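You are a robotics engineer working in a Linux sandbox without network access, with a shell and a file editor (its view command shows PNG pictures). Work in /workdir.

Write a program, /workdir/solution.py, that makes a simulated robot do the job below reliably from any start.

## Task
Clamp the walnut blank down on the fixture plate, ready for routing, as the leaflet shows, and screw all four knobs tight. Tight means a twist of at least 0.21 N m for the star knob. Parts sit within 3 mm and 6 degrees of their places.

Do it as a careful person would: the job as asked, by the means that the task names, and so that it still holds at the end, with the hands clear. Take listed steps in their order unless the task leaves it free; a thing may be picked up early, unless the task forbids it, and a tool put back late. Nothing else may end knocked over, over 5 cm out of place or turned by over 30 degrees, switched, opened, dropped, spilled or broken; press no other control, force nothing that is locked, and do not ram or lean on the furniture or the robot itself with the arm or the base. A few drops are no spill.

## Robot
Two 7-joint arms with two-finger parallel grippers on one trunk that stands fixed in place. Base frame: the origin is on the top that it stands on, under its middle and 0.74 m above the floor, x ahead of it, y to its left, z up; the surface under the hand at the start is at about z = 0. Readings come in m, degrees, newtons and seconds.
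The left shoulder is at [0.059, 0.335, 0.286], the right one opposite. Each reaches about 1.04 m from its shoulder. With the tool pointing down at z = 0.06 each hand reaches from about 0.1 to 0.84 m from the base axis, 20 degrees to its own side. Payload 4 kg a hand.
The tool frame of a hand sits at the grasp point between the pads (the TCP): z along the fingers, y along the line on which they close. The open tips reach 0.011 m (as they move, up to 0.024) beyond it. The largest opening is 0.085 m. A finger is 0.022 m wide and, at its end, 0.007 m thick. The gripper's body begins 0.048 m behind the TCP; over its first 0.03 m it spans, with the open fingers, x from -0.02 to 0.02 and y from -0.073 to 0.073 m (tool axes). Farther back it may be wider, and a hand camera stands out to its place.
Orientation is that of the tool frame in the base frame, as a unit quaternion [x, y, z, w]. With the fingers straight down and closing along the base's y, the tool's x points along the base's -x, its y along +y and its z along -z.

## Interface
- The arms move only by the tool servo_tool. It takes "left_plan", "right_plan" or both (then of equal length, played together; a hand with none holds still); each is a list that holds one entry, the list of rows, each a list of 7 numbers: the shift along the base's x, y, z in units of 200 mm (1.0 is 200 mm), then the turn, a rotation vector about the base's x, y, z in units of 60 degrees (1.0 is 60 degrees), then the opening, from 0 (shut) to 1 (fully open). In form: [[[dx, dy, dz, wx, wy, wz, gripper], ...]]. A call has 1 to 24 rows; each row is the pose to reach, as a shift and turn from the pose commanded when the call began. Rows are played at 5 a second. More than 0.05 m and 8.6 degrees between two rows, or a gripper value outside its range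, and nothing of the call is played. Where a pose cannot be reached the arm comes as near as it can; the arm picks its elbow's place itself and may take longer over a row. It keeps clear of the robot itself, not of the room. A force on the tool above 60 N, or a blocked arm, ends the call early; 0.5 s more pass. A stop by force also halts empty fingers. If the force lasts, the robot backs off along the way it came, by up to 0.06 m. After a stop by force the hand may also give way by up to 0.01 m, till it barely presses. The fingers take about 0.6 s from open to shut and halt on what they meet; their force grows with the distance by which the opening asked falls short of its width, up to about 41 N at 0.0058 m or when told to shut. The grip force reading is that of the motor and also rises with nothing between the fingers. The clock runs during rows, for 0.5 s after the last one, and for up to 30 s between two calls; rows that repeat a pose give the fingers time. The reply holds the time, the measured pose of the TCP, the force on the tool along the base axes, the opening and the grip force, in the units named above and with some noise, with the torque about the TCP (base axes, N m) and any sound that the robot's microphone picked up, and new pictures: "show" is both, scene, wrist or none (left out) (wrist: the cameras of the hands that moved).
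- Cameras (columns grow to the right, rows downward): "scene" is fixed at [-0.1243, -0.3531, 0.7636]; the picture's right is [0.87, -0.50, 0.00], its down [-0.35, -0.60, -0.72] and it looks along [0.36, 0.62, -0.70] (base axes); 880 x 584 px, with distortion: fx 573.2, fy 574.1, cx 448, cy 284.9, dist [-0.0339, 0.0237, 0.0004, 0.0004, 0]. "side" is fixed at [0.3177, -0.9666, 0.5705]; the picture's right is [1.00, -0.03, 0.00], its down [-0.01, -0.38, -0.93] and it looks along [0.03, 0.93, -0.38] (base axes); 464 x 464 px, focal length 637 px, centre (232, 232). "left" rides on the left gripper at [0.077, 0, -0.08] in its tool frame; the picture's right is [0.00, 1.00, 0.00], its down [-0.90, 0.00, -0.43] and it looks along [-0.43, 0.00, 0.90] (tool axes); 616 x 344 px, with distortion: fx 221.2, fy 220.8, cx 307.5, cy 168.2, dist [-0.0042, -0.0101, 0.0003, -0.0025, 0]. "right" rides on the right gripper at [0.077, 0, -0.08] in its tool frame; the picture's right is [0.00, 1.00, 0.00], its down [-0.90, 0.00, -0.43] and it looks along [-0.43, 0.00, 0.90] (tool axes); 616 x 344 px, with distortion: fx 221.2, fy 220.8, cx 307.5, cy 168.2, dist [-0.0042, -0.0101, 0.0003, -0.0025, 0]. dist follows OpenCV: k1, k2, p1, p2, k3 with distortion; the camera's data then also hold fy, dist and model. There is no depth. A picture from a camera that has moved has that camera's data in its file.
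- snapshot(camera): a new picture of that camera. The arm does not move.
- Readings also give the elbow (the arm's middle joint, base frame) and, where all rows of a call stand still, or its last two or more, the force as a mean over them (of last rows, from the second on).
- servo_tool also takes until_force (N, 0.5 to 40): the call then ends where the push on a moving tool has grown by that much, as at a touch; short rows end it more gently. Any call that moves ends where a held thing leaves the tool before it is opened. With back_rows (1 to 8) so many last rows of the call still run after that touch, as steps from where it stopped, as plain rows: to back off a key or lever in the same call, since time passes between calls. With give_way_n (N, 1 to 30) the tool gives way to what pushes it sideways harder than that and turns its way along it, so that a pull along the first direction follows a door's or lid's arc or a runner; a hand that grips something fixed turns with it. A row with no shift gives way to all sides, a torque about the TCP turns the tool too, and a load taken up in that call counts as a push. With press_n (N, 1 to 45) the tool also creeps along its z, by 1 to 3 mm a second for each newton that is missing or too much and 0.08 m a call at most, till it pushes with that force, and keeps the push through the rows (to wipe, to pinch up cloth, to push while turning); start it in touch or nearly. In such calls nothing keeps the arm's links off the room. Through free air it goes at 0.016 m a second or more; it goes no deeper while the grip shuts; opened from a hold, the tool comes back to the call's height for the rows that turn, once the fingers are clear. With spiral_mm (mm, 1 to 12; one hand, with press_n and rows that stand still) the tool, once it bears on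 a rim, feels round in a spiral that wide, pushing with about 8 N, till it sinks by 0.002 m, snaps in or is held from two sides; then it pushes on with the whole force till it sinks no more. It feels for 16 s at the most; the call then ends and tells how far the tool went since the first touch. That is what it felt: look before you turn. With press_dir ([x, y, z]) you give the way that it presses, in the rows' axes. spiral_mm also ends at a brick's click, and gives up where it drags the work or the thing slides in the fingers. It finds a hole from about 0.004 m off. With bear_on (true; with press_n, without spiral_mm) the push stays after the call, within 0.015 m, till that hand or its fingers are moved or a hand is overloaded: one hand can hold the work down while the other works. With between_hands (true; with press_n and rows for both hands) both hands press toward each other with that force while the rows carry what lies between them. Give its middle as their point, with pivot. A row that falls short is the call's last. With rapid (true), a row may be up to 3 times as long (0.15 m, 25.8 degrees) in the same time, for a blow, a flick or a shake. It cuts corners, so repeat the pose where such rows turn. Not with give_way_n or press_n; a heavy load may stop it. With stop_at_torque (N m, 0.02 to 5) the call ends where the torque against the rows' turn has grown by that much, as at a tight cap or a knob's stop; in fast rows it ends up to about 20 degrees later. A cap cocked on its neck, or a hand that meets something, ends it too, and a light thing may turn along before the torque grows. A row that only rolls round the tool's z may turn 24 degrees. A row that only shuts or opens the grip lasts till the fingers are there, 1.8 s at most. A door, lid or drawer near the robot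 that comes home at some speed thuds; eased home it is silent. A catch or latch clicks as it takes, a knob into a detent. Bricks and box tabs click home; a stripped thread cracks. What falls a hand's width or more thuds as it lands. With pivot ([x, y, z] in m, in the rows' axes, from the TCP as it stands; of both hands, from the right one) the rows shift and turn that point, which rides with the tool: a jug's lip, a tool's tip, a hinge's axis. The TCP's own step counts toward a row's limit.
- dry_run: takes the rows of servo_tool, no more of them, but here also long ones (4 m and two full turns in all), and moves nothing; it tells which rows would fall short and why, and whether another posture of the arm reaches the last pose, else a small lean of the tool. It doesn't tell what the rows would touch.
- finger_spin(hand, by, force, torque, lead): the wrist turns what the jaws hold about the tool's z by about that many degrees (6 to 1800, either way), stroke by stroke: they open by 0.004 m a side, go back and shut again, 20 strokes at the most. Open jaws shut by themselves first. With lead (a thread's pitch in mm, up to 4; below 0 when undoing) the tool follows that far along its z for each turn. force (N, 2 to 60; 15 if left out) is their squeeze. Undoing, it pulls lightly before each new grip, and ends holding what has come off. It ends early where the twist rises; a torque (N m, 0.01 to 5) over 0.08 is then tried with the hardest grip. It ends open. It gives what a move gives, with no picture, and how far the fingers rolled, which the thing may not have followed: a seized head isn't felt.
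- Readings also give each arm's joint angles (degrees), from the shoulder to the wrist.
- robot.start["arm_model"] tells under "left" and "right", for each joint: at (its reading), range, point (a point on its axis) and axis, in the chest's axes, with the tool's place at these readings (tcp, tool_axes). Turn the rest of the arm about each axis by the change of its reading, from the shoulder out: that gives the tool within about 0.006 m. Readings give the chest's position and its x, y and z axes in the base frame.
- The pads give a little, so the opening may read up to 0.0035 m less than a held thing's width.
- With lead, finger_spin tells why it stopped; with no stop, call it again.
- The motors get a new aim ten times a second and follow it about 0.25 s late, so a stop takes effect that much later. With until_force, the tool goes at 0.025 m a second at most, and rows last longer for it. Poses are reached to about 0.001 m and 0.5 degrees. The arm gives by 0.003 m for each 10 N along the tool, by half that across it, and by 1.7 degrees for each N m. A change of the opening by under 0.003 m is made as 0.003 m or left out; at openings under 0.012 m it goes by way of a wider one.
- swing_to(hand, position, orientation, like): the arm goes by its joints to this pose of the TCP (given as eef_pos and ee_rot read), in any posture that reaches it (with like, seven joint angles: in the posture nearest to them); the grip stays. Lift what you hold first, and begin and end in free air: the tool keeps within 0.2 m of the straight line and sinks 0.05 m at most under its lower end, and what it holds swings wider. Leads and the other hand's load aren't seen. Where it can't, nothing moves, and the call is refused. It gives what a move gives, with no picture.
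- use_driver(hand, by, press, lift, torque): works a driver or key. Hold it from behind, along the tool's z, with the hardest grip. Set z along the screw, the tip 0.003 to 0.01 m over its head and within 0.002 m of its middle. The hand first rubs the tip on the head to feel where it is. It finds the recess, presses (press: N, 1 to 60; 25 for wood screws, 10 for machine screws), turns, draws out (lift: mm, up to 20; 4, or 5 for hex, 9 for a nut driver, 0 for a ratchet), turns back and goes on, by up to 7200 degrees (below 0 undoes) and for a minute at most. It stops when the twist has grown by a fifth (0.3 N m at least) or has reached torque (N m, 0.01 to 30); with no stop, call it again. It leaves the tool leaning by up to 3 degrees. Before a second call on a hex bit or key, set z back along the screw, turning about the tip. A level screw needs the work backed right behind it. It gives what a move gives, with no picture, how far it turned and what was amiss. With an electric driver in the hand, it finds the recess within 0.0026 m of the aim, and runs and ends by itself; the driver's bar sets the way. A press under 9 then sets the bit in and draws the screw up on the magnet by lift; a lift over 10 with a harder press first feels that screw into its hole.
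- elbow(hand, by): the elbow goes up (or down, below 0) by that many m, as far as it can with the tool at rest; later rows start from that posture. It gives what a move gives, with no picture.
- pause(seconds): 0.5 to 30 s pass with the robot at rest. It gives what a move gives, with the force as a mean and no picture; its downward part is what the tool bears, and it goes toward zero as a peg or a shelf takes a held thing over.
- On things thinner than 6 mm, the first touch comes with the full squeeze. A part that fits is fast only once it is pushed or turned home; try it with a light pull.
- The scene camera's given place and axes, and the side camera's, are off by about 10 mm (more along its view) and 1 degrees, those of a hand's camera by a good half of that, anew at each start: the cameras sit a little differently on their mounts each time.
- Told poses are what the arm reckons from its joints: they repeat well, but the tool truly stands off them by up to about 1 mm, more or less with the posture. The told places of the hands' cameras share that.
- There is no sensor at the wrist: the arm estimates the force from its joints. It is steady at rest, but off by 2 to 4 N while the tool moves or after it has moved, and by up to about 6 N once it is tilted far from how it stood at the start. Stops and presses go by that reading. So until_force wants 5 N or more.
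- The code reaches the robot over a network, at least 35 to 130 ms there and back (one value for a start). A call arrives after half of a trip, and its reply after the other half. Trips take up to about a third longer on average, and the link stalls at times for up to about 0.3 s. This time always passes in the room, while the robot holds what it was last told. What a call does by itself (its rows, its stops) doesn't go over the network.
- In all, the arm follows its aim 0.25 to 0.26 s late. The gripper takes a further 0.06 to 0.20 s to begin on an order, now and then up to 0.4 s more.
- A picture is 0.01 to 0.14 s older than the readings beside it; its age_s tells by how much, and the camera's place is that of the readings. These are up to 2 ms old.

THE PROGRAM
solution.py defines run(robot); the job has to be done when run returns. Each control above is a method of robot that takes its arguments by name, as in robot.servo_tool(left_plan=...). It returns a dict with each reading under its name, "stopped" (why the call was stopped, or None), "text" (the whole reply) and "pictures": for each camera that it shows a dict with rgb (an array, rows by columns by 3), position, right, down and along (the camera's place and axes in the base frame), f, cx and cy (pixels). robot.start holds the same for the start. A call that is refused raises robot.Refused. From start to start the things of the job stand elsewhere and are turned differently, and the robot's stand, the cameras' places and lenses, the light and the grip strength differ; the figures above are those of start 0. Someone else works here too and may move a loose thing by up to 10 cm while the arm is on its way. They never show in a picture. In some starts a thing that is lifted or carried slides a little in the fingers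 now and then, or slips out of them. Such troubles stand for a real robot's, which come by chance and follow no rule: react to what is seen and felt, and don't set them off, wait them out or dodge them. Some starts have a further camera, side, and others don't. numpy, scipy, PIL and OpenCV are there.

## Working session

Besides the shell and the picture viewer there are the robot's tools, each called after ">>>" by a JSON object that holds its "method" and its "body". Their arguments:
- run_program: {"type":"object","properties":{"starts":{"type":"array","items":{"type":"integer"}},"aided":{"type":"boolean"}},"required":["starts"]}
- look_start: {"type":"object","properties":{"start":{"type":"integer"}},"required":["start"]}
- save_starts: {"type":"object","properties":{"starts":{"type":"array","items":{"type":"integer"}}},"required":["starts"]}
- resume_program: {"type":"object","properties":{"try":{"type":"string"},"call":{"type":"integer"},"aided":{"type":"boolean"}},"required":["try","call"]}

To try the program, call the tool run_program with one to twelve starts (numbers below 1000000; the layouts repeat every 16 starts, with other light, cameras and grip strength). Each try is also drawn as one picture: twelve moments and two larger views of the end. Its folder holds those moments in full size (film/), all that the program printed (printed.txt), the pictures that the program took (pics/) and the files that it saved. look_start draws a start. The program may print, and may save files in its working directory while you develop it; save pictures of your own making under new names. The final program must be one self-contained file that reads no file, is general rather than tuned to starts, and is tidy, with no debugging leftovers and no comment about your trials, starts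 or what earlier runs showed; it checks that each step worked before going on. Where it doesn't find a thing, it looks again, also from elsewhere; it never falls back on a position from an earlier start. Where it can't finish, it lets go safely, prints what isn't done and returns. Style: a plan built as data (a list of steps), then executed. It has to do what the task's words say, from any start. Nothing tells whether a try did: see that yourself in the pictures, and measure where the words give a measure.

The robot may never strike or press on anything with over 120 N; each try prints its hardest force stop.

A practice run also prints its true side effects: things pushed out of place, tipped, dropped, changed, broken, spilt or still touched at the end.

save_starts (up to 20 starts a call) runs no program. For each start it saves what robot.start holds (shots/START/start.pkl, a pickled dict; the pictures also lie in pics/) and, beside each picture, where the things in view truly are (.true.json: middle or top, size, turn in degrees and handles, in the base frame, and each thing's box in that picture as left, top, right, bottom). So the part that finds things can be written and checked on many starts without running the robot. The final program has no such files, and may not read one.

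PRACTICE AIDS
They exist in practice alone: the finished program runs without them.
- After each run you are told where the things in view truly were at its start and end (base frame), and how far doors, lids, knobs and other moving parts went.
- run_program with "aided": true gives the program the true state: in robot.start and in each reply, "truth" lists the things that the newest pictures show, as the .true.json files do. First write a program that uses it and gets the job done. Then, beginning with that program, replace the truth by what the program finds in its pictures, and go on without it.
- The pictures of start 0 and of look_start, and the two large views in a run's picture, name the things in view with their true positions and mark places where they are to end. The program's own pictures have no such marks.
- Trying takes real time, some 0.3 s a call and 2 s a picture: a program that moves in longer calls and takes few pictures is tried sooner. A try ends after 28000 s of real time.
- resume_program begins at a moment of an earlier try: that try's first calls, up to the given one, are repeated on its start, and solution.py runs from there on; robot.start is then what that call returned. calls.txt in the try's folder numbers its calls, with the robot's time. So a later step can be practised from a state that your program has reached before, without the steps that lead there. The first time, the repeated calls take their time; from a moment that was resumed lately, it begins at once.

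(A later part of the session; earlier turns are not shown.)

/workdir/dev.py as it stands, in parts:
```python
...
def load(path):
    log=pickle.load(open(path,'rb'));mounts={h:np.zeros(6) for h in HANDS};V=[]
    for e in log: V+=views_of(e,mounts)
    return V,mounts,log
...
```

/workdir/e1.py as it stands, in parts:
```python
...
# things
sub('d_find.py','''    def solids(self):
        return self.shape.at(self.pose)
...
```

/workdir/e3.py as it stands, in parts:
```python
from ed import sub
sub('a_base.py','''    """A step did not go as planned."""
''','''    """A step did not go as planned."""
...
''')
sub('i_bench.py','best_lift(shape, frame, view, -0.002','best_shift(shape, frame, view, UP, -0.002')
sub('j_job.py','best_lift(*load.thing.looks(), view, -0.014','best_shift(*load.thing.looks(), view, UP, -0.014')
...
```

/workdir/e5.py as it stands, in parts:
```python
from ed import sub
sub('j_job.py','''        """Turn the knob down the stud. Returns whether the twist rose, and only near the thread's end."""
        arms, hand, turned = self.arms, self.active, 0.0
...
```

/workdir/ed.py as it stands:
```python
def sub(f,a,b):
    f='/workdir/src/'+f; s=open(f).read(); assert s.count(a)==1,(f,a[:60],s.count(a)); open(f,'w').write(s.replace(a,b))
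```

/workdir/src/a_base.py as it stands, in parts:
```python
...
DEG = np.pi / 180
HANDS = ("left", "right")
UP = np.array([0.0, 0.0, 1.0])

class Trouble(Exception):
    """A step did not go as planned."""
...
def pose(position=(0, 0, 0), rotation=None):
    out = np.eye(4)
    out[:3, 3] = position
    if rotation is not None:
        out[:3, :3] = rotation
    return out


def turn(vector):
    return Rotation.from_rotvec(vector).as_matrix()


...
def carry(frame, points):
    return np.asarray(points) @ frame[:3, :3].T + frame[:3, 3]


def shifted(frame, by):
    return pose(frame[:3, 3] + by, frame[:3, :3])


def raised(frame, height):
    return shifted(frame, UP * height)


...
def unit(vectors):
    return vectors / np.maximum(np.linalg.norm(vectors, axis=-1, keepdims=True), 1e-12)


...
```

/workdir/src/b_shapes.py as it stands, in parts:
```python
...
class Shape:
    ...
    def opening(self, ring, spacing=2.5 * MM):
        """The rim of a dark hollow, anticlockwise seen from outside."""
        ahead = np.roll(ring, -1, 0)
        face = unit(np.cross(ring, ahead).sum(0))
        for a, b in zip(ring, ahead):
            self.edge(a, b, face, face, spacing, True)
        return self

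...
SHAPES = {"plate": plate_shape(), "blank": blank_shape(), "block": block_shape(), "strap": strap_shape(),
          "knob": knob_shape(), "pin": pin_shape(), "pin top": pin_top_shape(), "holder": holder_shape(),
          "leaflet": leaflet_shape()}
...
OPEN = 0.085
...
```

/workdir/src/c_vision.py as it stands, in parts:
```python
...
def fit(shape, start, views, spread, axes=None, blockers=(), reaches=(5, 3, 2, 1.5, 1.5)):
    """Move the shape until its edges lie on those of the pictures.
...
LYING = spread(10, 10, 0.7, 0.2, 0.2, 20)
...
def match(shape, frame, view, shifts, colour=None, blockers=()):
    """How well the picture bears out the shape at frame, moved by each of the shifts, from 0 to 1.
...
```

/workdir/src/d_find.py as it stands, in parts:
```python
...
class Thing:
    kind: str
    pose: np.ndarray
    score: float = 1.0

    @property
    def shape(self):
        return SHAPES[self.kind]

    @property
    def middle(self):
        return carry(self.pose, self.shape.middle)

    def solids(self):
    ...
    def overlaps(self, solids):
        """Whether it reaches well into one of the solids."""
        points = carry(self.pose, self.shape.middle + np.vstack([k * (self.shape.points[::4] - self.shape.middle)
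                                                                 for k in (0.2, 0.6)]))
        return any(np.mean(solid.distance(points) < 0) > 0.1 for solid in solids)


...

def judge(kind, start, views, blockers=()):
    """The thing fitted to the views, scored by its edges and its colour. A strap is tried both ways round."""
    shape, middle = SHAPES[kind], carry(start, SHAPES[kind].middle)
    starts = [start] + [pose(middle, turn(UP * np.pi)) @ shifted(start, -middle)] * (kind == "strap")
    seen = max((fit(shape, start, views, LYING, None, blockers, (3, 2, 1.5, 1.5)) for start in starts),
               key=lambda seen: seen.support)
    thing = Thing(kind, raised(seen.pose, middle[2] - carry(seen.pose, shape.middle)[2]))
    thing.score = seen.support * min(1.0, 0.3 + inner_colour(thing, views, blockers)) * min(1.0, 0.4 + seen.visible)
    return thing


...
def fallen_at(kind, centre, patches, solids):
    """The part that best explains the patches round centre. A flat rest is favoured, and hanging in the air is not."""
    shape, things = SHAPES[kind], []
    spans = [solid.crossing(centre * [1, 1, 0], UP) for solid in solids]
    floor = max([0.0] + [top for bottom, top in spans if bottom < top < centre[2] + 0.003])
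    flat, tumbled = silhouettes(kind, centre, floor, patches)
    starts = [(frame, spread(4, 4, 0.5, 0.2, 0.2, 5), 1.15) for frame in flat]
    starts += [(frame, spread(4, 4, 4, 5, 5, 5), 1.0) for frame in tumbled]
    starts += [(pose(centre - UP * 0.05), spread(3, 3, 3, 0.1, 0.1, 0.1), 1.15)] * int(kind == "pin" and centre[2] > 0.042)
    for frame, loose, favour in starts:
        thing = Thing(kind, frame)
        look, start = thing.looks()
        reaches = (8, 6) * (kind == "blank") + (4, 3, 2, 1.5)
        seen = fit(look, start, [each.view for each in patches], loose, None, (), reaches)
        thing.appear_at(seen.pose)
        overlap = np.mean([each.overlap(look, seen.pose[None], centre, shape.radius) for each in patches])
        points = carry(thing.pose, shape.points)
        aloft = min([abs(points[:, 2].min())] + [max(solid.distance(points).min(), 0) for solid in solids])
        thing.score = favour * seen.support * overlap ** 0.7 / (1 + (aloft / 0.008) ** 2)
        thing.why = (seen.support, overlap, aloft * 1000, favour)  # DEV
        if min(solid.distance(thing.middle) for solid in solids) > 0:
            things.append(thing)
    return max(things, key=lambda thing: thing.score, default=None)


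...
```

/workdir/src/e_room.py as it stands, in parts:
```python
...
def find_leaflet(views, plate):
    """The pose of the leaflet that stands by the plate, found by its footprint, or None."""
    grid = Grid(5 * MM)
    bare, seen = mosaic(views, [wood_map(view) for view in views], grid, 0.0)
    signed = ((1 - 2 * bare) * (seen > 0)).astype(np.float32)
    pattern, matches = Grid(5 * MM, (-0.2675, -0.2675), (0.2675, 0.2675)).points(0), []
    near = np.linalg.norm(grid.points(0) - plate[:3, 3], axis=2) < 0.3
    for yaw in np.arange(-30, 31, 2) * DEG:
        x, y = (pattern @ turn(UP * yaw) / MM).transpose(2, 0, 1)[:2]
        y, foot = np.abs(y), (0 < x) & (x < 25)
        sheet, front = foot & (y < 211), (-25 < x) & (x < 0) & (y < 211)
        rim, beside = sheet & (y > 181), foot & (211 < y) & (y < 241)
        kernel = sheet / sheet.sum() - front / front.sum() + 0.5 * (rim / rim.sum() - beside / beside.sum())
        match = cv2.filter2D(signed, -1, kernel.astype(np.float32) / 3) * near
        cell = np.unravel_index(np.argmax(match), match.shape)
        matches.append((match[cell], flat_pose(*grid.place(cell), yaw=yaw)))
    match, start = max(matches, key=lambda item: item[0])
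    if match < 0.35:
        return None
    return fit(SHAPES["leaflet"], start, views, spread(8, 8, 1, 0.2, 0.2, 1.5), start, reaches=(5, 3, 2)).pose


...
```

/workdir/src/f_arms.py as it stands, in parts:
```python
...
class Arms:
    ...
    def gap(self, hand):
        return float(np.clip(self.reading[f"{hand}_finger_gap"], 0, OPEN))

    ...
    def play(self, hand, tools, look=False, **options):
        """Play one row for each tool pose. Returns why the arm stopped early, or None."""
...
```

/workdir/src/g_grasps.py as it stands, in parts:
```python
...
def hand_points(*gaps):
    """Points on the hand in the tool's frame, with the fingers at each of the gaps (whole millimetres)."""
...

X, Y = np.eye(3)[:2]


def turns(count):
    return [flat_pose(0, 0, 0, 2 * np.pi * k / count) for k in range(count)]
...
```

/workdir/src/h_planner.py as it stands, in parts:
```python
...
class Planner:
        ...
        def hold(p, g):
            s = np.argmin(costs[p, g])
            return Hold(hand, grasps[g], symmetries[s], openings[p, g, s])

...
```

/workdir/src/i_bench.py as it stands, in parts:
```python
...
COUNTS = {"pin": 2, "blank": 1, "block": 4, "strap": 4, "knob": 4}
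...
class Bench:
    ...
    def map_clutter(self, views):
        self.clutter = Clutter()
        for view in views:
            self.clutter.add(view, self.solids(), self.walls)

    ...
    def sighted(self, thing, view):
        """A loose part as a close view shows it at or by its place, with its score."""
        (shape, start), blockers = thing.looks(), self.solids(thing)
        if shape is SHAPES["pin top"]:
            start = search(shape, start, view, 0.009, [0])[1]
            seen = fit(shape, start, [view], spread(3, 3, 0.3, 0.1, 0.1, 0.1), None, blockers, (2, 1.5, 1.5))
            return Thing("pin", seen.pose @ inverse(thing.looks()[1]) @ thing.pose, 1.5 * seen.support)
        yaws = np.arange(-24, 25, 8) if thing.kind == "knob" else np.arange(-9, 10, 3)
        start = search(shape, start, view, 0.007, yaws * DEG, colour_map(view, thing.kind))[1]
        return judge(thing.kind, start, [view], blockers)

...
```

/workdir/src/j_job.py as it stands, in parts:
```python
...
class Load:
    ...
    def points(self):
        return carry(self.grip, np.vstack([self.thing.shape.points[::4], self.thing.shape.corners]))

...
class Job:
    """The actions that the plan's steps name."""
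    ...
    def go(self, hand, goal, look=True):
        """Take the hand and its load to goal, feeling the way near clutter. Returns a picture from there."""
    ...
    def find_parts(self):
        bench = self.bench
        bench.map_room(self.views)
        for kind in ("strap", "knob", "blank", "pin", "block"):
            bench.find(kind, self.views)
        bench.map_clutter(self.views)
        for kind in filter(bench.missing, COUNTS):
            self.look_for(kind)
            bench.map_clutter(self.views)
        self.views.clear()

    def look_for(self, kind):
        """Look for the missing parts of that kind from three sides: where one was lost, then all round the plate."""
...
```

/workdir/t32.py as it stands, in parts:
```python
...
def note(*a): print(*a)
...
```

```bash
cd /workdir && python3 - <<'E'
from ed import sub
sub('d_find.py','''def judge(kind, start, views, blockers=()):
    """The thing fitted to the views, scored by its edges and its colour. A strap is tried both ways round."""
    shape, middle = SHAPES[kind], carry(start, SHAPES[kind].middle)
    starts = [start] + [pose(middle, turn(UP * np.pi)) @ shifted(start, -middle)] * (kind == "strap")
    seen = max((fit(shape, start, views, LYING, None, blockers, (3, 2, 1.5, 1.5)) for start in starts),
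               key=lambda seen: seen.support)
''','''def judge(kind, start, views, blockers=(), fallen=False):
    """The thing fitted to the views, scored by its edges and its colour. Half turns that look alike are tried too."""
    shape, middle = SHAPES[kind], carry(start, SHAPES[kind].middle)
    axes = {"strap": (UP, X, Y) if fallen else (UP,), "block": (X,) * fallen, "knob": (X,) * fallen}.get(kind, ())
    starts = [start] + [start @ pose(shape.middle, turn(axis * np.pi)) @ pose(-shape.middle) for axis in axes]
    fits = [fit(shape, frame, views, LYING, None, blockers, (3, 2, 1.5, 1.5)) for frame in starts]
    seen = max(fits, key=lambda seen: seen.support + 0.03 * fallen * (seen is fits[0]))
''')
sub('d_find.py','''    score: float = 1.0
''','''    score: float = 1.0
    fallen: bool = False
''')
sub('d_find.py',"        thing = Thing(kind, frame)\n","        thing = Thing(kind, frame, fallen=True)\n")
sub('i_bench.py',"        return judge(thing.kind, start, [view], blockers)","        return judge(thing.kind, start, [view], blockers, thing.fallen)")
sub('g_grasps.py',"X, Y = np.eye(3)[:2]\n\n\n","")
sub('a_base.py',"UP = np.array([0.0, 0.0, 1.0])","X, Y, UP = np.eye(3)")
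sub('j_job.py','''        for kind in filter(bench.missing, COUNTS):
            self.look_for(kind)
            bench.map_clutter(self.views)
''','''        for kind in filter(bench.missing, COUNTS):
            self.look_for(kind)
            bench.map_clutter(self.views)
''')
sub('j_job.py','''                self.look_for(kind)
                move = self.planner''','''                for missing in filter(self.bench.missing, COUNTS):
                    self.look_for(missing)
                move = self.planner''')
E
cat > p_inject.py <<'E'

_LEFT = {"pin": 1, "blank": 1, "block": 2, "strap": 2, "knob": 2}
_pick = Job.pick
def _dropping_pick(job, thing, hold):
    came = _pick(job, thing, hold)
    arms, bench, hand = job.arms, job.bench, hold.hand
    if not came or not _LEFT[thing.kind] or thing.fallen: return came
    _LEFT[thing.kind] -= 1
    rng = np.random.default_rng(int(arms.reading["t"] * 10))
    tool, space = arms.tool(hand), bench.space(thing)
    toward = unit((bench.plate[:3, 3] - tool[:3, 3]) * [1, 1, 0])
    most = 10 if thing.kind == "blank" else 35
    goal = pose((*(tool[:3, 3] + toward * rng.uniform(0.0, 0.03))[:2], 0.1), turn(tool[:3, 1] * rng.choice([-1, 1]) * rng.uniform(0.5, 1) * most * DEG) @ tool[:3, :3])
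    depths, lows, _ = space.overlaps(np.array([goal, shifted(goal, toward * 0.03)]), np.vstack([hand_points(85, 30), job.load.points()]))
    goal = raised(goal, max(depths[:, [2, 6]].max(), -lows[0]) + rng.uniform(0.03, 0.06))
    job.go(hand, goal, look=False)
    arms.held, arms.opening[hand] = None, min(arms.gap(hand) + 0.012, OPEN)
    arms.play(hand, [shifted(goal, toward * k * 0.01) for k in (1, 2, 3, 3, 3)])
    note("DROP", thing.kind, goal[:3, 3] * 1000)
    raise Trouble("the part slipped out of the fingers (on purpose)")
Job.pick = _dropping_pick
E
python3 mkprobe.py p_inject.py && cat notes.py
```

```text
import sys,re,glob
# notes.py run [from [to]] [-g regex]
a=sys.argv[1:];pat=None
if '-g' in a: i=a.index('-g');pat=a[i+1];del a[i:i+2]
for d in sorted(glob.glob('/workdir/runs/'+a[0])):
    lo=int(a[1]) if len(a)>1 else 0;hi=int(a[2]) if len(a)>2 else 9999;print('==',d.split('/')[-1]);n=0
    for l in open(d+'/notes.txt'):
        if l[0]=='#': n=int(l[1:].split()[0])
        if not lo<=n<=hi: continue
        l=re.sub(r"; the commanded pose[a-zA-Z ,']*"," ",l.rstrip());l=re.sub(r"stopped in row \d+ \(\w+ hand\): ","",l)
        l=l.replace("the force on the tool changed by as much as was asked","touch").replace("it sank and bears again, or is held from two sides","sank").replace("(the readings are from after the stop)","")
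        l=re.sub(r" +"," ",l).replace("[ ","[").replace(" ]","]").replace(" []","")
        if pat and not re.search(pat,l): continue
        if not pat and re.search("vantage| seen |sighting|calibrated|call servo_tool (touch|sank)",l): continue
        print(l[:200])
```

>>> {"method": "run_program", "body": {"starts": [146,148,149,151], "aided": true}}

```text
start 146: the program ran to its end; ended at 1764 s after 468 calls; force stops 0; side effects: none; picture: runs/024_start146/film.png
truly, at the start (base frame, m): locating pin middle [0.21, 0.286, 0.029], turned -90.0 degrees; locating pin middle [0.21, 0.234, 0.029], turned -90.0 degrees; walnut blank middle [0.328, 0.152, 0.01], turned 2.0 degrees; heel block middle [0.434, 0.257, 0.017], turned -33.0 degrees; strap clamp middle [0.125, -0.025, 0.006], turned -29.0 degrees; heel block middle [0.542, 0.222, 0.017], turned -155.0 degrees; strap clamp middle [0.256, -0.34, 0.006], turned -85.0 degrees; heel block middle [0.178, 0.15, 0.017], turned 150.0 degrees; strap clamp middle [0.054, -0.13, 0.006], turned 171.0 degrees; heel block middle [0.031, 0.193, 0.017], turned 115.0 degrees; strap clamp middle [0.515, -0.326, 0.006], turned -8.0 degrees; star knob middle [0.166, -0.17, 0.014], turned 19.0 degrees; star knob middle [0.123, -0.232, 0.014], turned -69.0 degrees; star knob middle [0.167, -0.114, 0.014], turned 92.0 degrees; star knob middle [0.152, -0.354, 0.014], turned -35.0 degrees; fixture leaflet middle [0.574, -0.048, 0.133], turned -89.0 degrees
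truly, at the end (base frame, m): locating pin middle [0.32, 0.054, 0.035], turned -113.0 degrees; locating pin middle [0.32, -0.114, 0.035], turned 34.0 degrees; walnut blank middle [0.32, -0.03, 0.034], turned 90.0 degrees; heel block middle [0.4, -0.075, 0.033], turned -90.0 degrees; strap clamp middle [0.266, 0.015, 0.049], turned 90.0 degrees; heel block middle [0.24, -0.075, 0.034], turned 90.0 degrees; strap clamp middle [0.374, -0.075, 0.049], turned -90.0 degrees; heel block middle [0.4, 0.015, 0.033], turned 90.0 degrees; strap clamp middle [0.374, 0.015, 0.049], turned -90.0 degrees; heel block middle [0.24, 0.015, 0.033], turned -90.0 degrees; strap clamp middle [0.267, -0.075, 0.049], turned 90.0 degrees; star knob middle [0.272, 0.015, 0.068], turned 140.0 degrees; star knob middle [0.368, 0.015, 0.068], turned -57.0 degrees; star knob middle [0.106, -0.079, 0.014], turned 71.0 degrees; star knob middle [0.368, -0.075, 0.068], turned 115.0 degrees; pale stave middle [0.213, -0.595, 0.067], turned -180.0 degrees
Trying again: the part slipped out of the fingers (on purpose).
Trying again: the part slipped out of the fingers.
Trying again: the pin does not go home.
Trying again: the part slipped out of the fingers (on purpose).
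Trying again: the right arm has no clear way.
Trying again: the right arm has no clear way.
Trying again: the part slipped out of the fingers (on purpose).
Trying again: the part slipped out of the fingers (on purpose).
Trying again: the left arm has no clear way.
Trying again: the part slipped out of the fingers (on purpose).
Trying again: no hand can bring a knob to its place.
Trying again: no hand can bring a knob to its place.
Trying again: no hand can bring a knob to its place.
Trying again: no hand can bring a knob to its place.
Trying again: no hand can bring a knob to its place.
Trying again: no hand can bring a knob to its place.
Trying again: no hand can bring a knob to its place.
Trying again: no hand can bring a knob to its place.
Trying again: no hand can bring a knob to its place.
Trying again: no hand can bring a knob to its place.
Trying again: no hand can bring a knob to its place.
Trying again: no hand can bring a knob to its place.
Stopped: a knob would not go to its place. Not done: fit knob 4 of 4, check the finished work.
real 2053 cpu 411 sim 1764

start 148: the program ran to its end; ended at 1820 s after 473 calls; force stops 0; side effects: none; picture: runs/024_start148/film.png
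truly, at the start (base frame, m): locating pin middle [0.21, 0.286, 0.029], turned -90.0 degrees; locating pin middle [0.21, 0.234, 0.029], turned -90.0 degrees; walnut blank middle [0.288, 0.163, 0.01], turned -178.0 degrees; heel block middle [0.368, 0.38, 0.017], turned -43.0 degrees; strap clamp middle [0.445, -0.283, 0.006], turned 180.0 degrees; heel block middle [0.501, 0.319, 0.017], turned -83.0 degrees; strap clamp middle [0.201, -0.334, 0.006], turned -82.0 degrees; heel block middle [0.324, 0.275, 0.017], turned -26.0 degrees; strap clamp middle [0.122, 0.008, 0.006], turned 100.0 degrees; heel block middle [0.097, 0.127, 0.017], turned -66.0 degrees; strap clamp middle [0.41, -0.384, 0.006], turned -45.0 degrees; star knob middle [0.137, -0.223, 0.014], turned 160.0 degrees; star knob middle [0.141, -0.099, 0.014], turned -36.0 degrees; star knob middle [0.326, -0.214, 0.014], turned -118.0 degrees; star knob middle [0.331, -0.312, 0.014], turned 88.0 degrees; fixture leaflet middle [0.584, -0.03, 0.133], turned -90.0 degrees
truly, at the end (base frame, m): locating pin middle [0.32, -0.114, 0.035], turned -113.0 degrees; locating pin middle [0.32, 0.054, 0.035], turned -112.0 degrees; walnut blank middle [0.32, -0.03, 0.034], turned -90.0 degrees; heel block middle [0.24, 0.015, 0.033], turned -91.0 degrees; strap clamp middle [0.374, 0.015, 0.049], turned -91.0 degrees; heel block middle [0.4, -0.075, 0.033], turned -90.0 degrees; strap clamp middle [0.266, 0.015, 0.049], turned 89.0 degrees; heel block middle [0.24, -0.075, 0.033], turned -90.0 degrees; strap clamp middle [0.267, -0.075, 0.049], turned 90.0 degrees; heel block middle [0.4, 0.015, 0.033], turned -90.0 degrees; strap clamp middle [0.373, -0.075, 0.049], turned -90.0 degrees; star knob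 middle [0.368, -0.075, 0.068], turned 139.0 degrees; star knob middle [0.272, -0.075, 0.068], turned 24.0 degrees; star knob middle [0.272, 0.015, 0.068], turned 136.0 degrees; star knob middle [0.368, 0.015, 0.068], turned 151.0 degrees; pale stave middle [0.213, -0.595, 0.067], turned -180.0 degrees
Trying again: the right arm has no clear way.
Trying again: the part slipped out of the fingers (on purpose).
Trying again: the right arm has no clear way.
Trying again: the part slipped out of the fingers (on purpose).
Trying again: the part slipped out of the fingers (on purpose).
Trying again: the part slipped out of the fingers (on purpose).
Trying again: the part slipped out of the fingers (on purpose).
Trying again: the left arm has no clear way.
The blank is clamped and all four knobs are tight.
real 1986 cpu 298 sim 1820

start 149: the program ran to its end; ended at 2270 s after 662 calls; force stops 0; side effects: none; picture: runs/024_start149/film.png
truly, at the start (base frame, m): locating pin middle [0.21, 0.286, 0.029], turned -90.0 degrees; locating pin middle [0.21, 0.234, 0.029], turned -90.0 degrees; walnut blank middle [0.34, 0.172, 0.01], turned 1.0 degrees; heel block middle [0.157, 0.076, 0.017], turned -101.0 degrees; strap clamp middle [0.082, -0.003, 0.006], turned 179.0 degrees; heel block middle [0.162, 0.231, 0.017], turned 119.0 degrees; strap clamp middle [0.284, -0.21, 0.006], turned -155.0 degrees; heel block middle [0.296, 0.414, 0.017], turned 13.0 degrees; strap clamp middle [0.15, -0.083, 0.006], turned -65.0 degrees; heel block middle [0.292, 0.274, 0.017], turned 8.0 degrees; strap clamp middle [0.44, 0.029, 0.006], turned 176.0 degrees; star knob middle [0.139, -0.002, 0.014], turned 146.0 degrees; star knob middle [0.604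, -0.341, 0.014], turned -113.0 degrees; star knob middle [0.544, -0.31, 0.014], turned -73.0 degrees; star knob middle [0.364, -0.332, 0.014], turned 33.0 degrees; fixture leaflet middle [0.575, -0.033, 0.133], turned -91.0 degrees
truly, at the end (base frame, m): locating pin middle [0.32, 0.055, 0.035], turned -87.0 degrees; locating pin middle [0.313, -0.134, 0.03], turned -33.0 degrees; walnut blank middle [0.325, -0.028, 0.039], turned 94.0 degrees; heel block middle [0.4, -0.075, 0.034], turned -89.0 degrees; strap clamp middle [0.373, -0.075, 0.055], turned -91.0 degrees; heel block middle [0.24, 0.015, 0.033], turned 90.0 degrees; strap clamp middle [0.374, 0.015, 0.051], turned -92.0 degrees; heel block middle [0.24, -0.075, 0.033], turned 90.0 degrees; strap clamp middle [0.266, -0.075, 0.053], turned 87.0 degrees; heel block middle [0.4, 0.015, 0.033], turned -90.0 degrees; strap clamp middle [0.266, 0.015, 0.05], turned 89.0 degrees; star knob middle [0.455, 0.003, 0.014], turned -38.0 degrees; star knob middle [0.368, 0.015, 0.071], turned 153.0 degrees; star knob middle [0.272, 0.015, 0.07], turned 117.0 degrees; star knob middle [0.272, -0.075, 0.074], turned 140.0 degrees; pale stave middle [0.213, -0.595, 0.067], turned -180.0 degrees
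Trying again: the part slipped out of the fingers (on purpose).
Trying again: the blank is no longer where it was.
Trying again: the part slipped out of the fingers (on purpose).
Trying again: the part slipped out of the fingers (on purpose).
Trying again: the left arm has no clear way.
Trying again: the part slipped out of the fingers (on purpose).
Trying again: the strap was moved.
Trying again: the part slipped out of the fingers (on purpose).
Trying again: the part slipped out of the fingers (on purpose).
Trying again: the knob does not go home.
Trying again: the knob does not go home.
Trying again: the knob does not go home.
Trying again: the left arm has no clear way.
Trying again: the left arm has no clear way.
Trying again: no hand can bring a knob to its place.
Trying again: no hand can bring a knob to its place.
Trying again: no hand can bring a knob to its place.
Trying again: no hand can bring a knob to its place.
Stopped: a knob would not go to its place. Not done: fit knob 4 of 4, check the finished work.
real 3026 cpu 598 sim 2270

start 151: the program ran to its end; ended at 1433 s after 404 calls; force stops 0; side effects: none; picture: runs/024_start151/film.png
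truly, at the start (base frame, m): locating pin middle [0.21, 0.386, 0.029], turned -90.0 degrees; locating pin middle [0.21, 0.334, 0.029], turned -90.0 degrees; walnut blank middle [0.314, 0.524, 0.01], turned 144.0 degrees; heel block middle [0.44, 0.119, 0.017], turned -76.0 degrees; strap clamp middle [0.368, -0.135, 0.006], turned 110.0 degrees; heel block middle [0.409, 0.267, 0.017], turned 113.0 degrees; strap clamp middle [0.11, 0.059, 0.006], turned 55.0 degrees; heel block middle [0.365, 0.351, 0.017], turned -23.0 degrees; strap clamp middle [0.452, -0.287, 0.006], turned -28.0 degrees; heel block middle [0.256, 0.244, 0.017], turned -100.0 degrees; strap clamp middle [0.275, -0.256, 0.006], turned -171.0 degrees; star knob middle [0.286, -0.092, 0.014], turned 65.0 degrees; star knob middle [0.372, -0.23, 0.014], turned -33.0 degrees; star knob middle [0.233, -0.151, 0.014], turned -46.0 degrees; star knob middle [0.104, -0.178, 0.014], turned 97.0 degrees; fixture leaflet middle [0.57, 0.073, 0.133], turned -89.0 degrees
truly, at the end (base frame, m): locating pin middle [0.32, -0.014, 0.035], turned -1.0 degrees; locating pin middle [0.32, 0.154, 0.035], turned -90.0 degrees; walnut blank middle [0.32, 0.069, 0.034], turned 90.0 degrees; heel block middle [0.4, 0.115, 0.033], turned 90.0 degrees; strap clamp middle [0.266, 0.025, 0.049], turned 90.0 degrees; heel block middle [0.24, 0.025, 0.034], turned -91.0 degrees; strap clamp middle [0.266, 0.115, 0.049], turned 90.0 degrees; heel block middle [0.24, 0.115, 0.034], turned -90.0 degrees; strap clamp middle [0.374, 0.115, 0.049], turned -90.0 degrees; heel block middle [0.4, 0.025, 0.033], turned -90.0 degrees; strap clamp middle [0.374, 0.025, 0.049], turned -90.0 degrees; star knob middle [0.293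, -0.141, 0.014], turned -73.0 degrees; star knob middle [0.368, 0.115, 0.068], turned -19.0 degrees; star knob middle [0.283, -0.177, 0.014], turned 95.0 degrees; star knob middle [0.368, 0.025, 0.068], turned 149.0 degrees; pale stave middle [0.213, -0.495, 0.067], turned -180.0 degrees
Trying again: the right arm has no clear way.
Trying again: the part slipped out of the fingers (on purpose).
Trying again: the right arm has no clear way.
Trying again: the part slipped out of the fingers (on purpose).
Trying again: the block was moved.
Trying again: the part slipped out of the fingers (on purpose).
Trying again: the left arm has no clear way.
Trying again: the part slipped out of the fingers (on purpose).
Trying again: the part slipped out of the fingers (on purpose).
Trying again: no hand can bring a knob to its place.
Trying again: no hand can bring a knob to its place.
Trying again: no hand can bring a knob to its place.
Trying again: no hand can bring a knob to its place.
Trying again: no hand can bring a knob to its place.
Trying again: no hand can bring a knob to its place.
Trying again: no hand can bring a knob to its place.
Trying again: no hand can bring a knob to its place.
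Trying again: no hand can bring a knob to its place.
Trying again: no hand can bring a knob to its place.
Trying again: no hand can bring a knob to its place.
Trying again: no hand can bring a knob to its place.
Stopped: a knob would not go to its place. Not done: fit knob 3 of 4, fit knob 4 of 4, check the finished work.
real 1879 cpu 526 sim 1433
```

```bash
cd /workdir; python3 notes.py 024_start149 30 130 | grep -v "settle\|straighten\|candidate" | cut -c1-170 | head -90
```

```text
== 024_start149
#30 STEP find the parts 106.3
#33 stray ('pin', array([215.13, 232.25, 27.79]), np.float64(0.33), 'tilt 164')
#36 stray ('pin', array([209.84, 287.61, 25.56]), np.float64(0.36), 'tilt 0')
#42 stray ('block', array([292.19, 273.11, 16.37]), np.float64(0.77), 'tilt 0')
#47 stray ('block', array([291.76, 273.37, 16.11]), np.float64(0.78), 'tilt 0')
#47 STEP fit pin 1 of 2 204.4
#47 move pin right [209.84 287.61 25.56] -> [0. 84. 10.] cost 3.2 lean [0] 12.0 22.0
#50 refit pin 0.96 [-0.42 -4.57 -0.01] 0.0
#53 at grasp [0.16 -0.01 -0.45 0.16 0. 0.13]
#54 gap 12.1 12.0
#56 slide pin 1.0
#56 aim 0.75 [-0. 0.04 0.34]
#61 down [-1.27 -0.38 1.28 -0.1 -0.16 -0.39] None
#63 shows pin 0.59 1.0 0.0 [-0.99 -0.04 0.03 0.01 -0. 0.]
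#63 STEP fit pin 2 of 2 241.4
#63 move pin right [215.13 232.25 27.79] -> [0. -84. 10.] cost 7.8 lean [2] 12.0 17.0
#65 refit pin 1.18 [0.09 0.5 -0.01] 0.0
#68 at grasp [-0.49 -0.45 -0.04 0.01 -0.02 0.14]
#69 gap 12.1 12.0
#71 slide pin 0.0
#71 aim 0.87 [0.58 0.27 0.02]
#73 down [-2.51 -0.14 -11. -0.39 0.34 -0.23] touched
#74 spiral [12.46 -0.82 13.57 -0.85 -7.48 -2.61] None
#76 shows pin 0.33 1.0 2.5 [-0.38 -0.77 0.08 -0.01 -0. -0.]
#77 shows pin 0.4 1.0 -0.5 [0.2 0.36 0. -0. -0. 0.]
#77 STEP fit blank 1 of 1 287.8
#77 move blank right [335.72 172.05 9.5] -> [0. 0. 24.] cost 1.6 lean [0] 56.0 66.0
#79 refit blank 0.67 [3.32 0.11 0.] 0.2
#82 at grasp [-0.61 0.05 -0.14 0.03 0.2 0.2]
#83 gap 56.2 56.0
#86 DROP blank [338.67 171.87 94.77]
#86 TROUBLE the part slipped out of the fingers (on purpose)
#89 stray ('blank', array([326.18, 161.75, 7.64]), np.float64(0.34), 'tilt 0')
#89 move blank right [326.18 161.75 7.64] -> [0. 0. 24.] cost 1.6 lean [0] 56.0 66.0
#94 refit blank 0.51 [-2.82 0.33 0.] 0.0
#94 TROUBLE the blank is no longer where it was
#100 stray ('blank', array([343.69, 162.03, 9.11]), np.float64(0.61), 'tilt 0')
#100 move blank right [343.69 162.03 9.11] -> [0. 0. 24.] cost 1.6 lean [0] 56.0 66.0
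#102 refit blank 0.65 [0.34 0.06 0.] -0.2
#105 at grasp [-0.13 -0.14 -0.03 -0.23 -0.13 0.03]
#106 gap 56.2 56.0
#108 slide blank 0.5
#108 aim 0.92 [0.71 0.4 0.26]
#110 down [0.82 0.01 -6.07 -0.06 -0.31 0.06] touched
#111 spiral [1.03 3.01 -4.86 -0.54 0.01 -3.33] None
#113 shows blank 0.22 0.87 0.5 [-0.09 0.07 -0.22 -0.02 0.01 -0.36]
#114 shows blank 0.46 0.85 0.0 [0.72 0.02 -0.02 -0.05 0.06 1.1]
#114 STEP fit block 1 of 4 418.9
#114 move block right [291.76 273.37 16.11] -> [80. 45. 17.] cost 0.4 lean [0] 40.0 50.0
#116 refit block 0.81 [0.24 -0.38 0.] 0.2
#119 at grasp [-0. -0.31 1.3 -0.18 0.02 -0.]
#120 gap 40.2 40.0
#122 slide block -0.5
#122 aim 0.62 [0.28 0.53 0.3]
#127 down [0.11 0.13 0.32 0.07 -0.38 0.12] None
#129 shows block 0.78 0.82 0.0 [-0.53 -0.11 -0.41 -0.12 0.04 -0.55]
#129 STEP fit block 2 of 4 447.9
#129 move block right [158.04 79.49 16.5] -> [80. -45. 17.] cost 1.8 lean [0] 40.0 50.0
#130 refit block 0.82 [-1.39 -3.46 0.] 0.6
```

```bash
cd /workdir && grep -h "seen holder" runs/02[34]*/notes.txt runs/019*/notes.txt | sed 's/np.float64//g; s/array//g' | cut -c1-170; python3 - <<'E'
import glob,re,collections,numpy as np
D=collections.defaultdict(list)
for f in glob.glob('runs/02[34]*/notes.txt')+glob.glob('runs/019*/notes.txt'):
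    fin=False
    for l in open(f):
        fin|='check the finished' in l
        m=re.match(r'#\d+\s+shows (\w+) ([\d.]+) ([\d.]+) (-?[\d.]+)',l)
        if m: D[m.group(1),fin].append((float(m.group(2)),float(m.group(4))))
for k,v in sorted(D.items()): v=np.array(v);print(k,len(v),np.sort(v[:,0])[:12],np.median(v[:,0]),np.sort(v[:,1])[-5:])
E
```

```text
#33    seen holder [(([209.78, 160.16]), 0.58), (([209.79, 160.16]), 0.58), (([ 300.59, -692.99]), 0.05)]
#36    seen holder [(([210.08, 260.8 ]), 0.62), (([209.67, 260.37]), 0.62), (([ 299.11, -590.54]), 0.08)]
#32    seen holder [(([210.22, 259.11]), 0.56), (([209.94, 259.22]), 0.5), (([ 301.16, -591.81]), 0.09)]
#30    seen holder [(([210.29, 262.13]), 0.55), (([208.87, 261.77]), 0.5), (([ 303.55, -590.58]), 0.08)]
#32    seen holder [(([209.85, 259.48]), 0.69), (([209.58, 259.52]), 0.65), (([ 304.49, -592.05]), 0.09)]
#32    seen holder [(([212.  , 258.85]), 0.59), (([211.48, 259.08]), 0.52), (([ 301.41, -591.33]), 0.07)]
#30    seen holder [(([209.18, 260.79]), 0.31), (([209.32, 261.17]), 0.31), (([ 302.94, -592.09]), 0.07)]
#37    seen holder [(([209.79, 359.43]), 0.72), (([210.19, 359.3 ]), 0.7), (([ 303.09, -491.03]), 0.07)]
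#30    seen holder [(([259.1 , 510.84]), 0.62), (([259.3 , 510.13]), 0.61), (([ 353.51, -340.27]), 0.07)]
#31    seen holder [(([209.3 , 260.03]), 0.6), (([211.18, 259.69]), 0.58), (([ 302.64, -591.49]), 0.07)]
#33    seen holder [(([211.08, 259.15]), 0.69), (([209.8, 259.9]), 0.65), (([ 301.37, -591.81]), 0.07)]
#30    seen holder [(([209.4 , 259.33]), 0.68), (([208.61, 259.79]), 0.63), (([  57.44, -418.14]), 0.09)]
#38    seen holder [(([212.38, 260.31]), 0.53), (([212.38, 258.78]), 0.51), (([ 345.99, -591.77]), 0.07)]
#30    seen holder [(([210.72, 259.84]), 0.64), (([210.66, 259.44]), 0.6), (([ 300.05, -591.7 ]), 0.08)]
#36    seen holder [(([209.59, 360.05]), 0.72), (([209.4 , 360.15]), 0.71), (([ 304.48, -491.71]), 0.07)]
#36    seen holder [(([209.22, 359.32]), 0.67), (([209.66, 359.28]), 0.65), (([ -61.53, -157.39]), 0.13)]
#33    seen holder [(([210.36, 160.24]), 0.62), (([210.39, 159.77]), 0.62), (([ 348.55, -691.93]), 0.06)]
#31    seen holder [(([210.85, 259.69]), 0.64), (([211.6 , 258.89]), 0.64), (([ 302.  , -592.97]), 0.07)]
#33    seen holder [(([208.3 , 159.26]), 0.52), (([209.97, 160.21]), 0.5), (([ 302.17, -691.11]), 0.07)]
#30    seen holder [(([260.56, 510.25]), 0.65), (([260.13, 509.9 ]), 0.57), (([ 354.62, -340.98]), 0.07)]
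('blank', False) 19 [0.22 0.43 0.46 0.47 0.6  0.6  0.61 0.62 0.65 0.68 0.69 0.69] 0.68 [0.  0.  0.5 0.5 0.5]
('blank', True) 6 [0.68 0.69 0.69 0.69 0.71 0.75] 0.69 [-0.5  0.   0.   0.   0. ]
('block', False) 65 [0.7  0.72 0.73 0.74 0.74 0.75 0.75 0.76 0.76 0.77 0.77 0.77] 0.8 [0. 0. 0. 0. 0.]
('block', True) 24 [0.54 0.59 0.6  0.62 0.62 0.63 0.65 0.65 0.66 0.67 0.69 0.69] 0.69 [0.  0.  0.  0.  0.5]
('knob', False) 38 [0.15 0.21 0.33 0.55 0.67 0.7  0.71 0.73 0.75 0.75 0.75 0.76] 0.79 [0.  0.  0.5 0.5 0.5]
('knob', True) 24 [0.71 0.73 0.73 0.73 0.74 0.74 0.76 0.77 0.78 0.79 0.8  0.8 ] 0.805 [0.  0.  0.  0.  0.5]
('pin', False) 38 [0.33 0.4  0.49 0.49 0.49 0.5  0.5  0.5  0.5  0.5  0.51 0.51] 0.54 [0.  0.  0.5 0.5 2.5]
('pin', True) 12 [0.46 0.52 0.58 0.6  0.62 0.62 0.65 0.67 0.69 0.71 0.74 0.84] 0.635 [0. 0. 0. 0. 0.]
('strap', False) 55 [0.35 0.59 0.63 0.65 0.67 0.69 0.7  0.75 0.76 0.78 0.78 0.79] 0.87 [0.5 0.5 0.5 0.5 1. ]
('strap', True) 24 [0.72 0.72 0.72 0.73 0.73 0.73 0.73 0.73 0.74 0.76 0.76 0.76] 0.775 [0.5 0.5 0.5 0.5 1. ]
```

```bash
cd /workdir && grep -E "shows (blank 0.[0-5]|strap 0.[0-5]|knob 0.[0-5])" runs/02[34]*/notes.txt runs/019*/notes.txt | cut -c6-130; python3 - <<'E'
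import glob,re,collections,numpy as np
D=collections.defaultdict(list)
for f in glob.glob('runs/02[34]*/notes.txt')+glob.glob('runs/019*/notes.txt'):
    last=None;sl=0
    for l in open(f):
        m=re.match(r'#\d+\s+(down|spiral) \[([^\]]*)\]',l)
        if m: last=np.array(m.group(2).split(),float)
        m=re.match(r'#\d+\s+slide \w+ (-?[\d.]+)',l)
        if m: sl=float(m.group(1));D['slide'].append(sl)
        m=re.match(r'#(\d+)\s+shows (\w+) ',l)
        if m and last is not None:
            D[m.group(2)].append(np.r_[np.hypot(*last[:2]),last[2]])
            if m.group(2)!='knob' and (abs(last[2])>2.5 or np.hypot(*last[:2])>2.5): print(f[5:17],m.group(1),m.group(2),last,sl)
            last=None
print(collections.Counter(D.pop('slide')))
for k,v in D.items(): v=np.array(v);print(k,len(v),np.percentile(v,[0,5,50,95,100],axis=0).T.round(1).tolist())
E
```

```text
024_start149/notes.txt:#113    shows blank 0.22 0.87 0.5 [-0.09  0.07 -0.22 -0.02  0.01 -0.36]
024_start149/notes.txt:#114    shows blank 0.46 0.85 0.0 [ 0.72  0.02 -0.02 -0.05  0.06  1.1 ]
024_start149/notes.txt:#293    shows strap 0.59 0.96 0.0 [ 1.71 -0.08  0.5   0.01  0.12  0.07]
024_start149/notes.txt:#323    shows strap 0.35 0.9 0.5 [ 0.25  0.91  0.28  0.03 -0.06  0.08]
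024_start149/notes.txt:#467    shows knob 0.33 1.0 0.0 [-0.43 -0.57  0.04  0.02 -0.01 -0.24]
024_start151/notes.txt:#104    shows blank 0.47 0.7 -2.0 [-2.09  0.19 -0.16 -0.03 -0.03  0.27]
019_start119/notes.txt:#309    shows knob 0.21 1.0 0.0 [ 0.14 -0.69  0.02  0.01 -0.    0.66]
019_start119/notes.txt:#313    shows knob 0.15 1.0 0.0 [ 0.74  0.23 -0.01  0.    0.01 -0.05]
019_start125/notes.txt:#71    shows blank 0.43 0.71 -0.5 [-0.56 -0.54 -0.16 -0.06 -0.21  0.1 ]
019_start125/notes.txt:#232    shows knob 0.55 1.0 0.0 [-0.37 -0.12 -0.01 -0.01  0.02  1.04]
024_start149 76 pin [12.46 -0.82 13.57 -0.85 -7.48 -2.61] 0.0
024_start149 113 blank [ 1.03  3.01 -4.86 -0.54  0.01 -3.33] 0.5
024_start149 293 strap [ 0.88  0.18 -5.23 -0.38  0.19 -0.4 ] -0.5
024_start149 323 strap [-2.91  0.31 -4.61  1.91  0.23  0.03] 0.0
024_start148 287 strap [-2.75 -0.98  1.56 -0.19  0.04 -0.21] -0.5
023_start138 207 strap [-2.85  0.39  1.94  0.11 -0.13  0.01] 0.0
019_start125 196 strap [-2.94 -0.99  2.08  0.14 -0.21  0.  ] 0.0
019_start116 161 strap [-2.39 -0.91  1.87  0.24  0.03 -0.25] 0.0
019_start112 93 block [-2.64  0.2   1.01 -0.27  2.13  0.34] 0.0
019_start112 160 strap [-2.77 -0.21  1.38 -0.26  0.2   0.11] 0.0
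019_start118 173 strap [-2.89 -1.52  0.08 -0.79  2.28  0.67] -1.0
Counter({0.0: 122, -0.5: 64, 0.5: 54, 1.0: 12, -1.0: 3, -1.5: 2, -4.0: 1, 1.5: 1})
pin 37 [[0.1, 0.1, 0.5, 1.3, 12.5], [-1.9, -1.7, -0.1, 1.0, 13.6]]
blank 18 [[0.2, 0.3, 0.4, 1.0, 3.2], [-4.9, -1.3, 0.0, 1.1, 1.3]]
block 65 [[0.1, 0.1, 0.6, 1.4, 2.6], [-1.4, -0.6, 0.3, 1.3, 1.9]]
strap 54 [[0.1, 0.3, 0.7, 2.9, 3.3], [-5.2, -0.9, 0.3, 1.8, 2.1]]
knob 36 [[0.1, 0.2, 0.5, 1.0, 1.1], [-8.1, -7.0, -5.7, -4.9, -4.4]]
```

```bash
cd /workdir && for s in 146 148 149 151; do python3 notes.py 024_start$s -g "TROUBLE|DROP| move |stray|halt|in slot|refit.* 0\.[0-5]" | sed 's/np.float64//g; s/np.float32//g; s/array//g' | grep -B2 -A0 "TROUBLE" | grep -v "^--" | grep -v "on purpose" | uniq | cut -c1-130 | head -32; echo; done
```

```text
#34 refit pin 0.81 [-0.25 -0.98 -0.] 0.0
#41 DROP pin [219.03 209.77 111.53]
#70 move pin right [396.79 363.97 6.] -> [0. -84. 10.] cost 17.1 lean [37] 12.0 22.0
#71 refit pin 0.45 [-0.68 -0.45 0.] -2.7
#81 TROUBLE the part slipped out of the fingers
#85 move pin left [316.69 -107.4 38.88] -> [0. -84. 10.] cost 2.1 lean [0] 12.0 22.0
#89 refit pin 0.83 [0.36 2.14 -0.01] 0.0
#115 TROUBLE the pin does not go home
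#139 refit blank 0.68 [0.52 0.31 0.] -0.3
#146 DROP blank [328.16 145.89 104.17]
#154 refit blank 0.64 [-0.2 0.13 0.] 0.1
#164 move block right [178.64 149.67 16.5] -> [80. 45. 17.] cost 0.3 lean [0] 40.0 50.0
#171 TROUBLE the right arm has no clear way
#176 refit block 0.84 [0.37 -0.61 0.] 0.5
#176 move block right [353.37 186.39 16.5] -> [80. 45. 17.] cost 0.3 lean [0] 40.0 50.0
#182 TROUBLE the right arm has no clear way
#243 move strap left [53.41 -130.45 6.] -> [48. 45. 43.] cost 2.8 lean [0] 24.0 34.0
#254 DROP strap [66.3 -123.04 112.62]
#273 refit strap 0.92 [-0.41 0.07 0.] 0.1
#280 DROP strap [253.75 -328.92 94.13]
#338 move knob left [166.24 -170.42 13.5] -> [48. 45. 55.] cost 2.0 lean [0] 30.0 40.0
#343 refit knob 0.85 [-0.32 0.32 0.] 0.5
#348 TROUBLE the left arm has no clear way
#354 refit knob 0.9 [-0.31 -0.5 0.] 0.3
#361 DROP knob [176.61 -109.93 129.65]
#434 refit knob 0.87 [-0.07 -0.2 0.] 0.1
#445 move knob right [357.38 176.99 13.5] -> [48. -45. 55.] cost 0.0 lean [0] 30.0 40.0
#465 TROUBLE no hand can bring a knob to its place

#32 move pin right [211.75 232.87 29.03] -> [0. 84. 10.] cost 0.1 lean [0] 12.0 22.0
#34 refit pin 0.8 [-1.88 -0.36 -0.] 0.0
#39 TROUBLE the right arm has no clear way
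#72 refit blank 0.72 [-1.8 -0.36 0.] 0.1
#79 DROP blank [291.01 144.02 122.24]
#97 move block right [324.34 274. 16.5] -> [80. 45. 17.] cost 0.3 lean [0] 40.0 50.0
#99 refit block 0.77 [-1.01 0.52 0.] -0.7
#104 TROUBLE the right arm has no clear way
#109 move block right [353.01 185.57 16.5] -> [80. 45. 17.] cost 0.3 lean [0] 40.0 50.0
#117 DROP block [353.04 183.61 83.61]
#202 move strap left [200.05 -334.38 6.] -> [48. 45. 43.] cost 6.2 lean [15] 24.0 34.0
#214 DROP strap [210.57 -313.54 118.07]
#224 move strap left [445.54 -286.81 6.] -> [48. -45. 43.] cost 6.5 lean [15] 24.0 34.0
#235 DROP strap [436.2 -255.02 81.2]
#337 move knob left [325.16 -214.64 13.5] -> [48. 45. 55.] cost 0.1 lean [0] 30.0 40.0
#347 DROP knob [324.94 -210.72 67.25]
#351 stray ('knob', ([354.37, -216.14, 16.47]), (0.59), 'tilt 90')
#351 move knob left [141.21 -97.77 13.5] -> [48. 45. 55.] cost 0.6 lean [0] 30.0 40.0
#360 TROUBLE the left arm has no clear way

#79 refit blank 0.67 [3.32 0.11 0.] 0.2
#86 DROP blank [338.67 171.87 94.77]
#89 move blank right [326.18 161.75 7.64] -> [0. 0. 24.] cost 1.6 lean [0] 56.0 66.0
#94 refit blank 0.51 [-2.82 0.33 0.] 0.0
#94 TROUBLE the blank is no longer where it was
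#129 move block right [158.04 79.49 16.5] -> [80. -45. 17.] cost 1.8 lean [0] 40.0 50.0
#137 DROP block [167.6 70.23 96.83]
#143 refit block 0.82 [0.73 -1.94 0.] 0.1
#150 DROP block [170.24 214.87 79.67]
#192 move block left [353.81 187.43 10.] -> [-80. 45. 17.] cost 19.8 lean [37] 40.0 50.0
#211 move strap left [283.72 -210.06 6.] -> [48. 45. 43.] cost 2.5 lean [0] 24.0 34.0
#220 TROUBLE the left arm has no clear way
#244 move strap left [149.55 -83.14 6.] -> [-48. -45. 43.] cost 4.0 lean [0] 24.0 34.0
#254 DROP strap [158.12 -80.36 116.81]
#260 refit strap 0.83 [2.23 -0.28 0.] 0.1
#266 refit strap 0.03 [1.99 6.7 0.] 5.1
#266 TROUBLE the strap was moved
#324 move knob left [137.77 -1.72 13.5] -> [48. 45. 55.] cost 3.3 lean [0] 30.0 40.0
#333 DROP knob [164.17 -4.48 88.31]
#341 refit knob 0.93 [-0.08 -0.08 0.] 0.2
#348 DROP knob [361.49 -316.6 89.08]
#507 move knob left [127.61 -84.02 13.5] -> [48. -45. 55.] cost 1.0 lean [0] 30.0 40.0
#510 refit knob 0.81 [-0.13 2.08 0.] 0.1
#533 TROUBLE the knob does not go home
#538 move knob left [126.98 -83.23 13.5] -> [48. -45. 55.] cost 1.2 lean [0] 30.0 40.0
#539 refit knob 0.82 [0.05 0.05 0.] -0.1
#570 TROUBLE the knob does not go home
#575 move knob left [127.03 -83.06 13.5] -> [48. -45. 55.] cost 1.2 lean [0] 30.0 40.0
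#576 refit knob 0.82 [0.11 -0.13 0.] 0.0
#603 TROUBLE the knob does not go home
#608 move knob left [126.67 -84.07 13.5] -> [48. -45. 55.] cost 1.3 lean [0] 30.0 40.0
#609 refit knob 0.83 [0.5 0.36 0.] -0.1

#37 move pin right [209.8 333.43 28.99] -> [0. 84. 10.] cost 0.1 lean [0] 12.0 22.0
#39 refit pin 0.8 [-1.21 -1.06 -0.] 0.0
#44 TROUBLE the right arm has no clear way
#79 refit blank 0.82 [-0.78 0.41 0.] -0.2
#86 DROP blank [316.97 494.53 68.08]
#104 move block right [409.02 266.65 16.5] -> [80. -45. 17.] cost 3.0 lean [0] 40.0 50.0
#108 refit block 0.76 [0.59 0.43 0.] 0.0
#113 TROUBLE the right arm has no clear way
#119 refit block 0.8 [-0.21 -0.03 0.] 0.1
#126 DROP block [144.87 158.53 90.58]
#131 refit block 0.81 [-0.84 0.24 0.] -0.4
#137 refit block 0.05 [-3.98 7.05 0.] -11.0
#137 TROUBLE the block was moved
#218 refit strap 0.89 [0.63 0.52 0.] 0.3
#225 DROP strap [367.83 -117.22 72.94]
#228 stray ('strap', ([376.39, -102.06, 11.55]), (0.64), 'tilt 90')
#228 move strap left [273.99 -256.39 6.] -> [48. -45. 43.] cost 5.5 lean [0] 24.0 34.0
#236 TROUBLE the left arm has no clear way
#328 move knob left [232.55 -151.62 13.5] -> [48. -45. 55.] cost 0.0 lean [0] 30.0 40.0
#338 DROP knob [242.77 -126.4 83.88]
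#344 move knob left [285.13 -92.19 13.5] -> [48. -45. 55.] cost 0.1 lean [0] 30.0 40.0
#355 DROP knob [290.53 -74.99 115.97]
#361 move knob left [102.84 -177.77 13.5] -> [48. -45. 55.] cost 0.2 lean [0] 30.0 40.0
#381 move knob left [371.97 -229.25 13.5] -> [48. 45. 55.] cost 0.4 lean [0] 30.0 40.0
#402 TROUBLE no hand can bring a knob to its place
```

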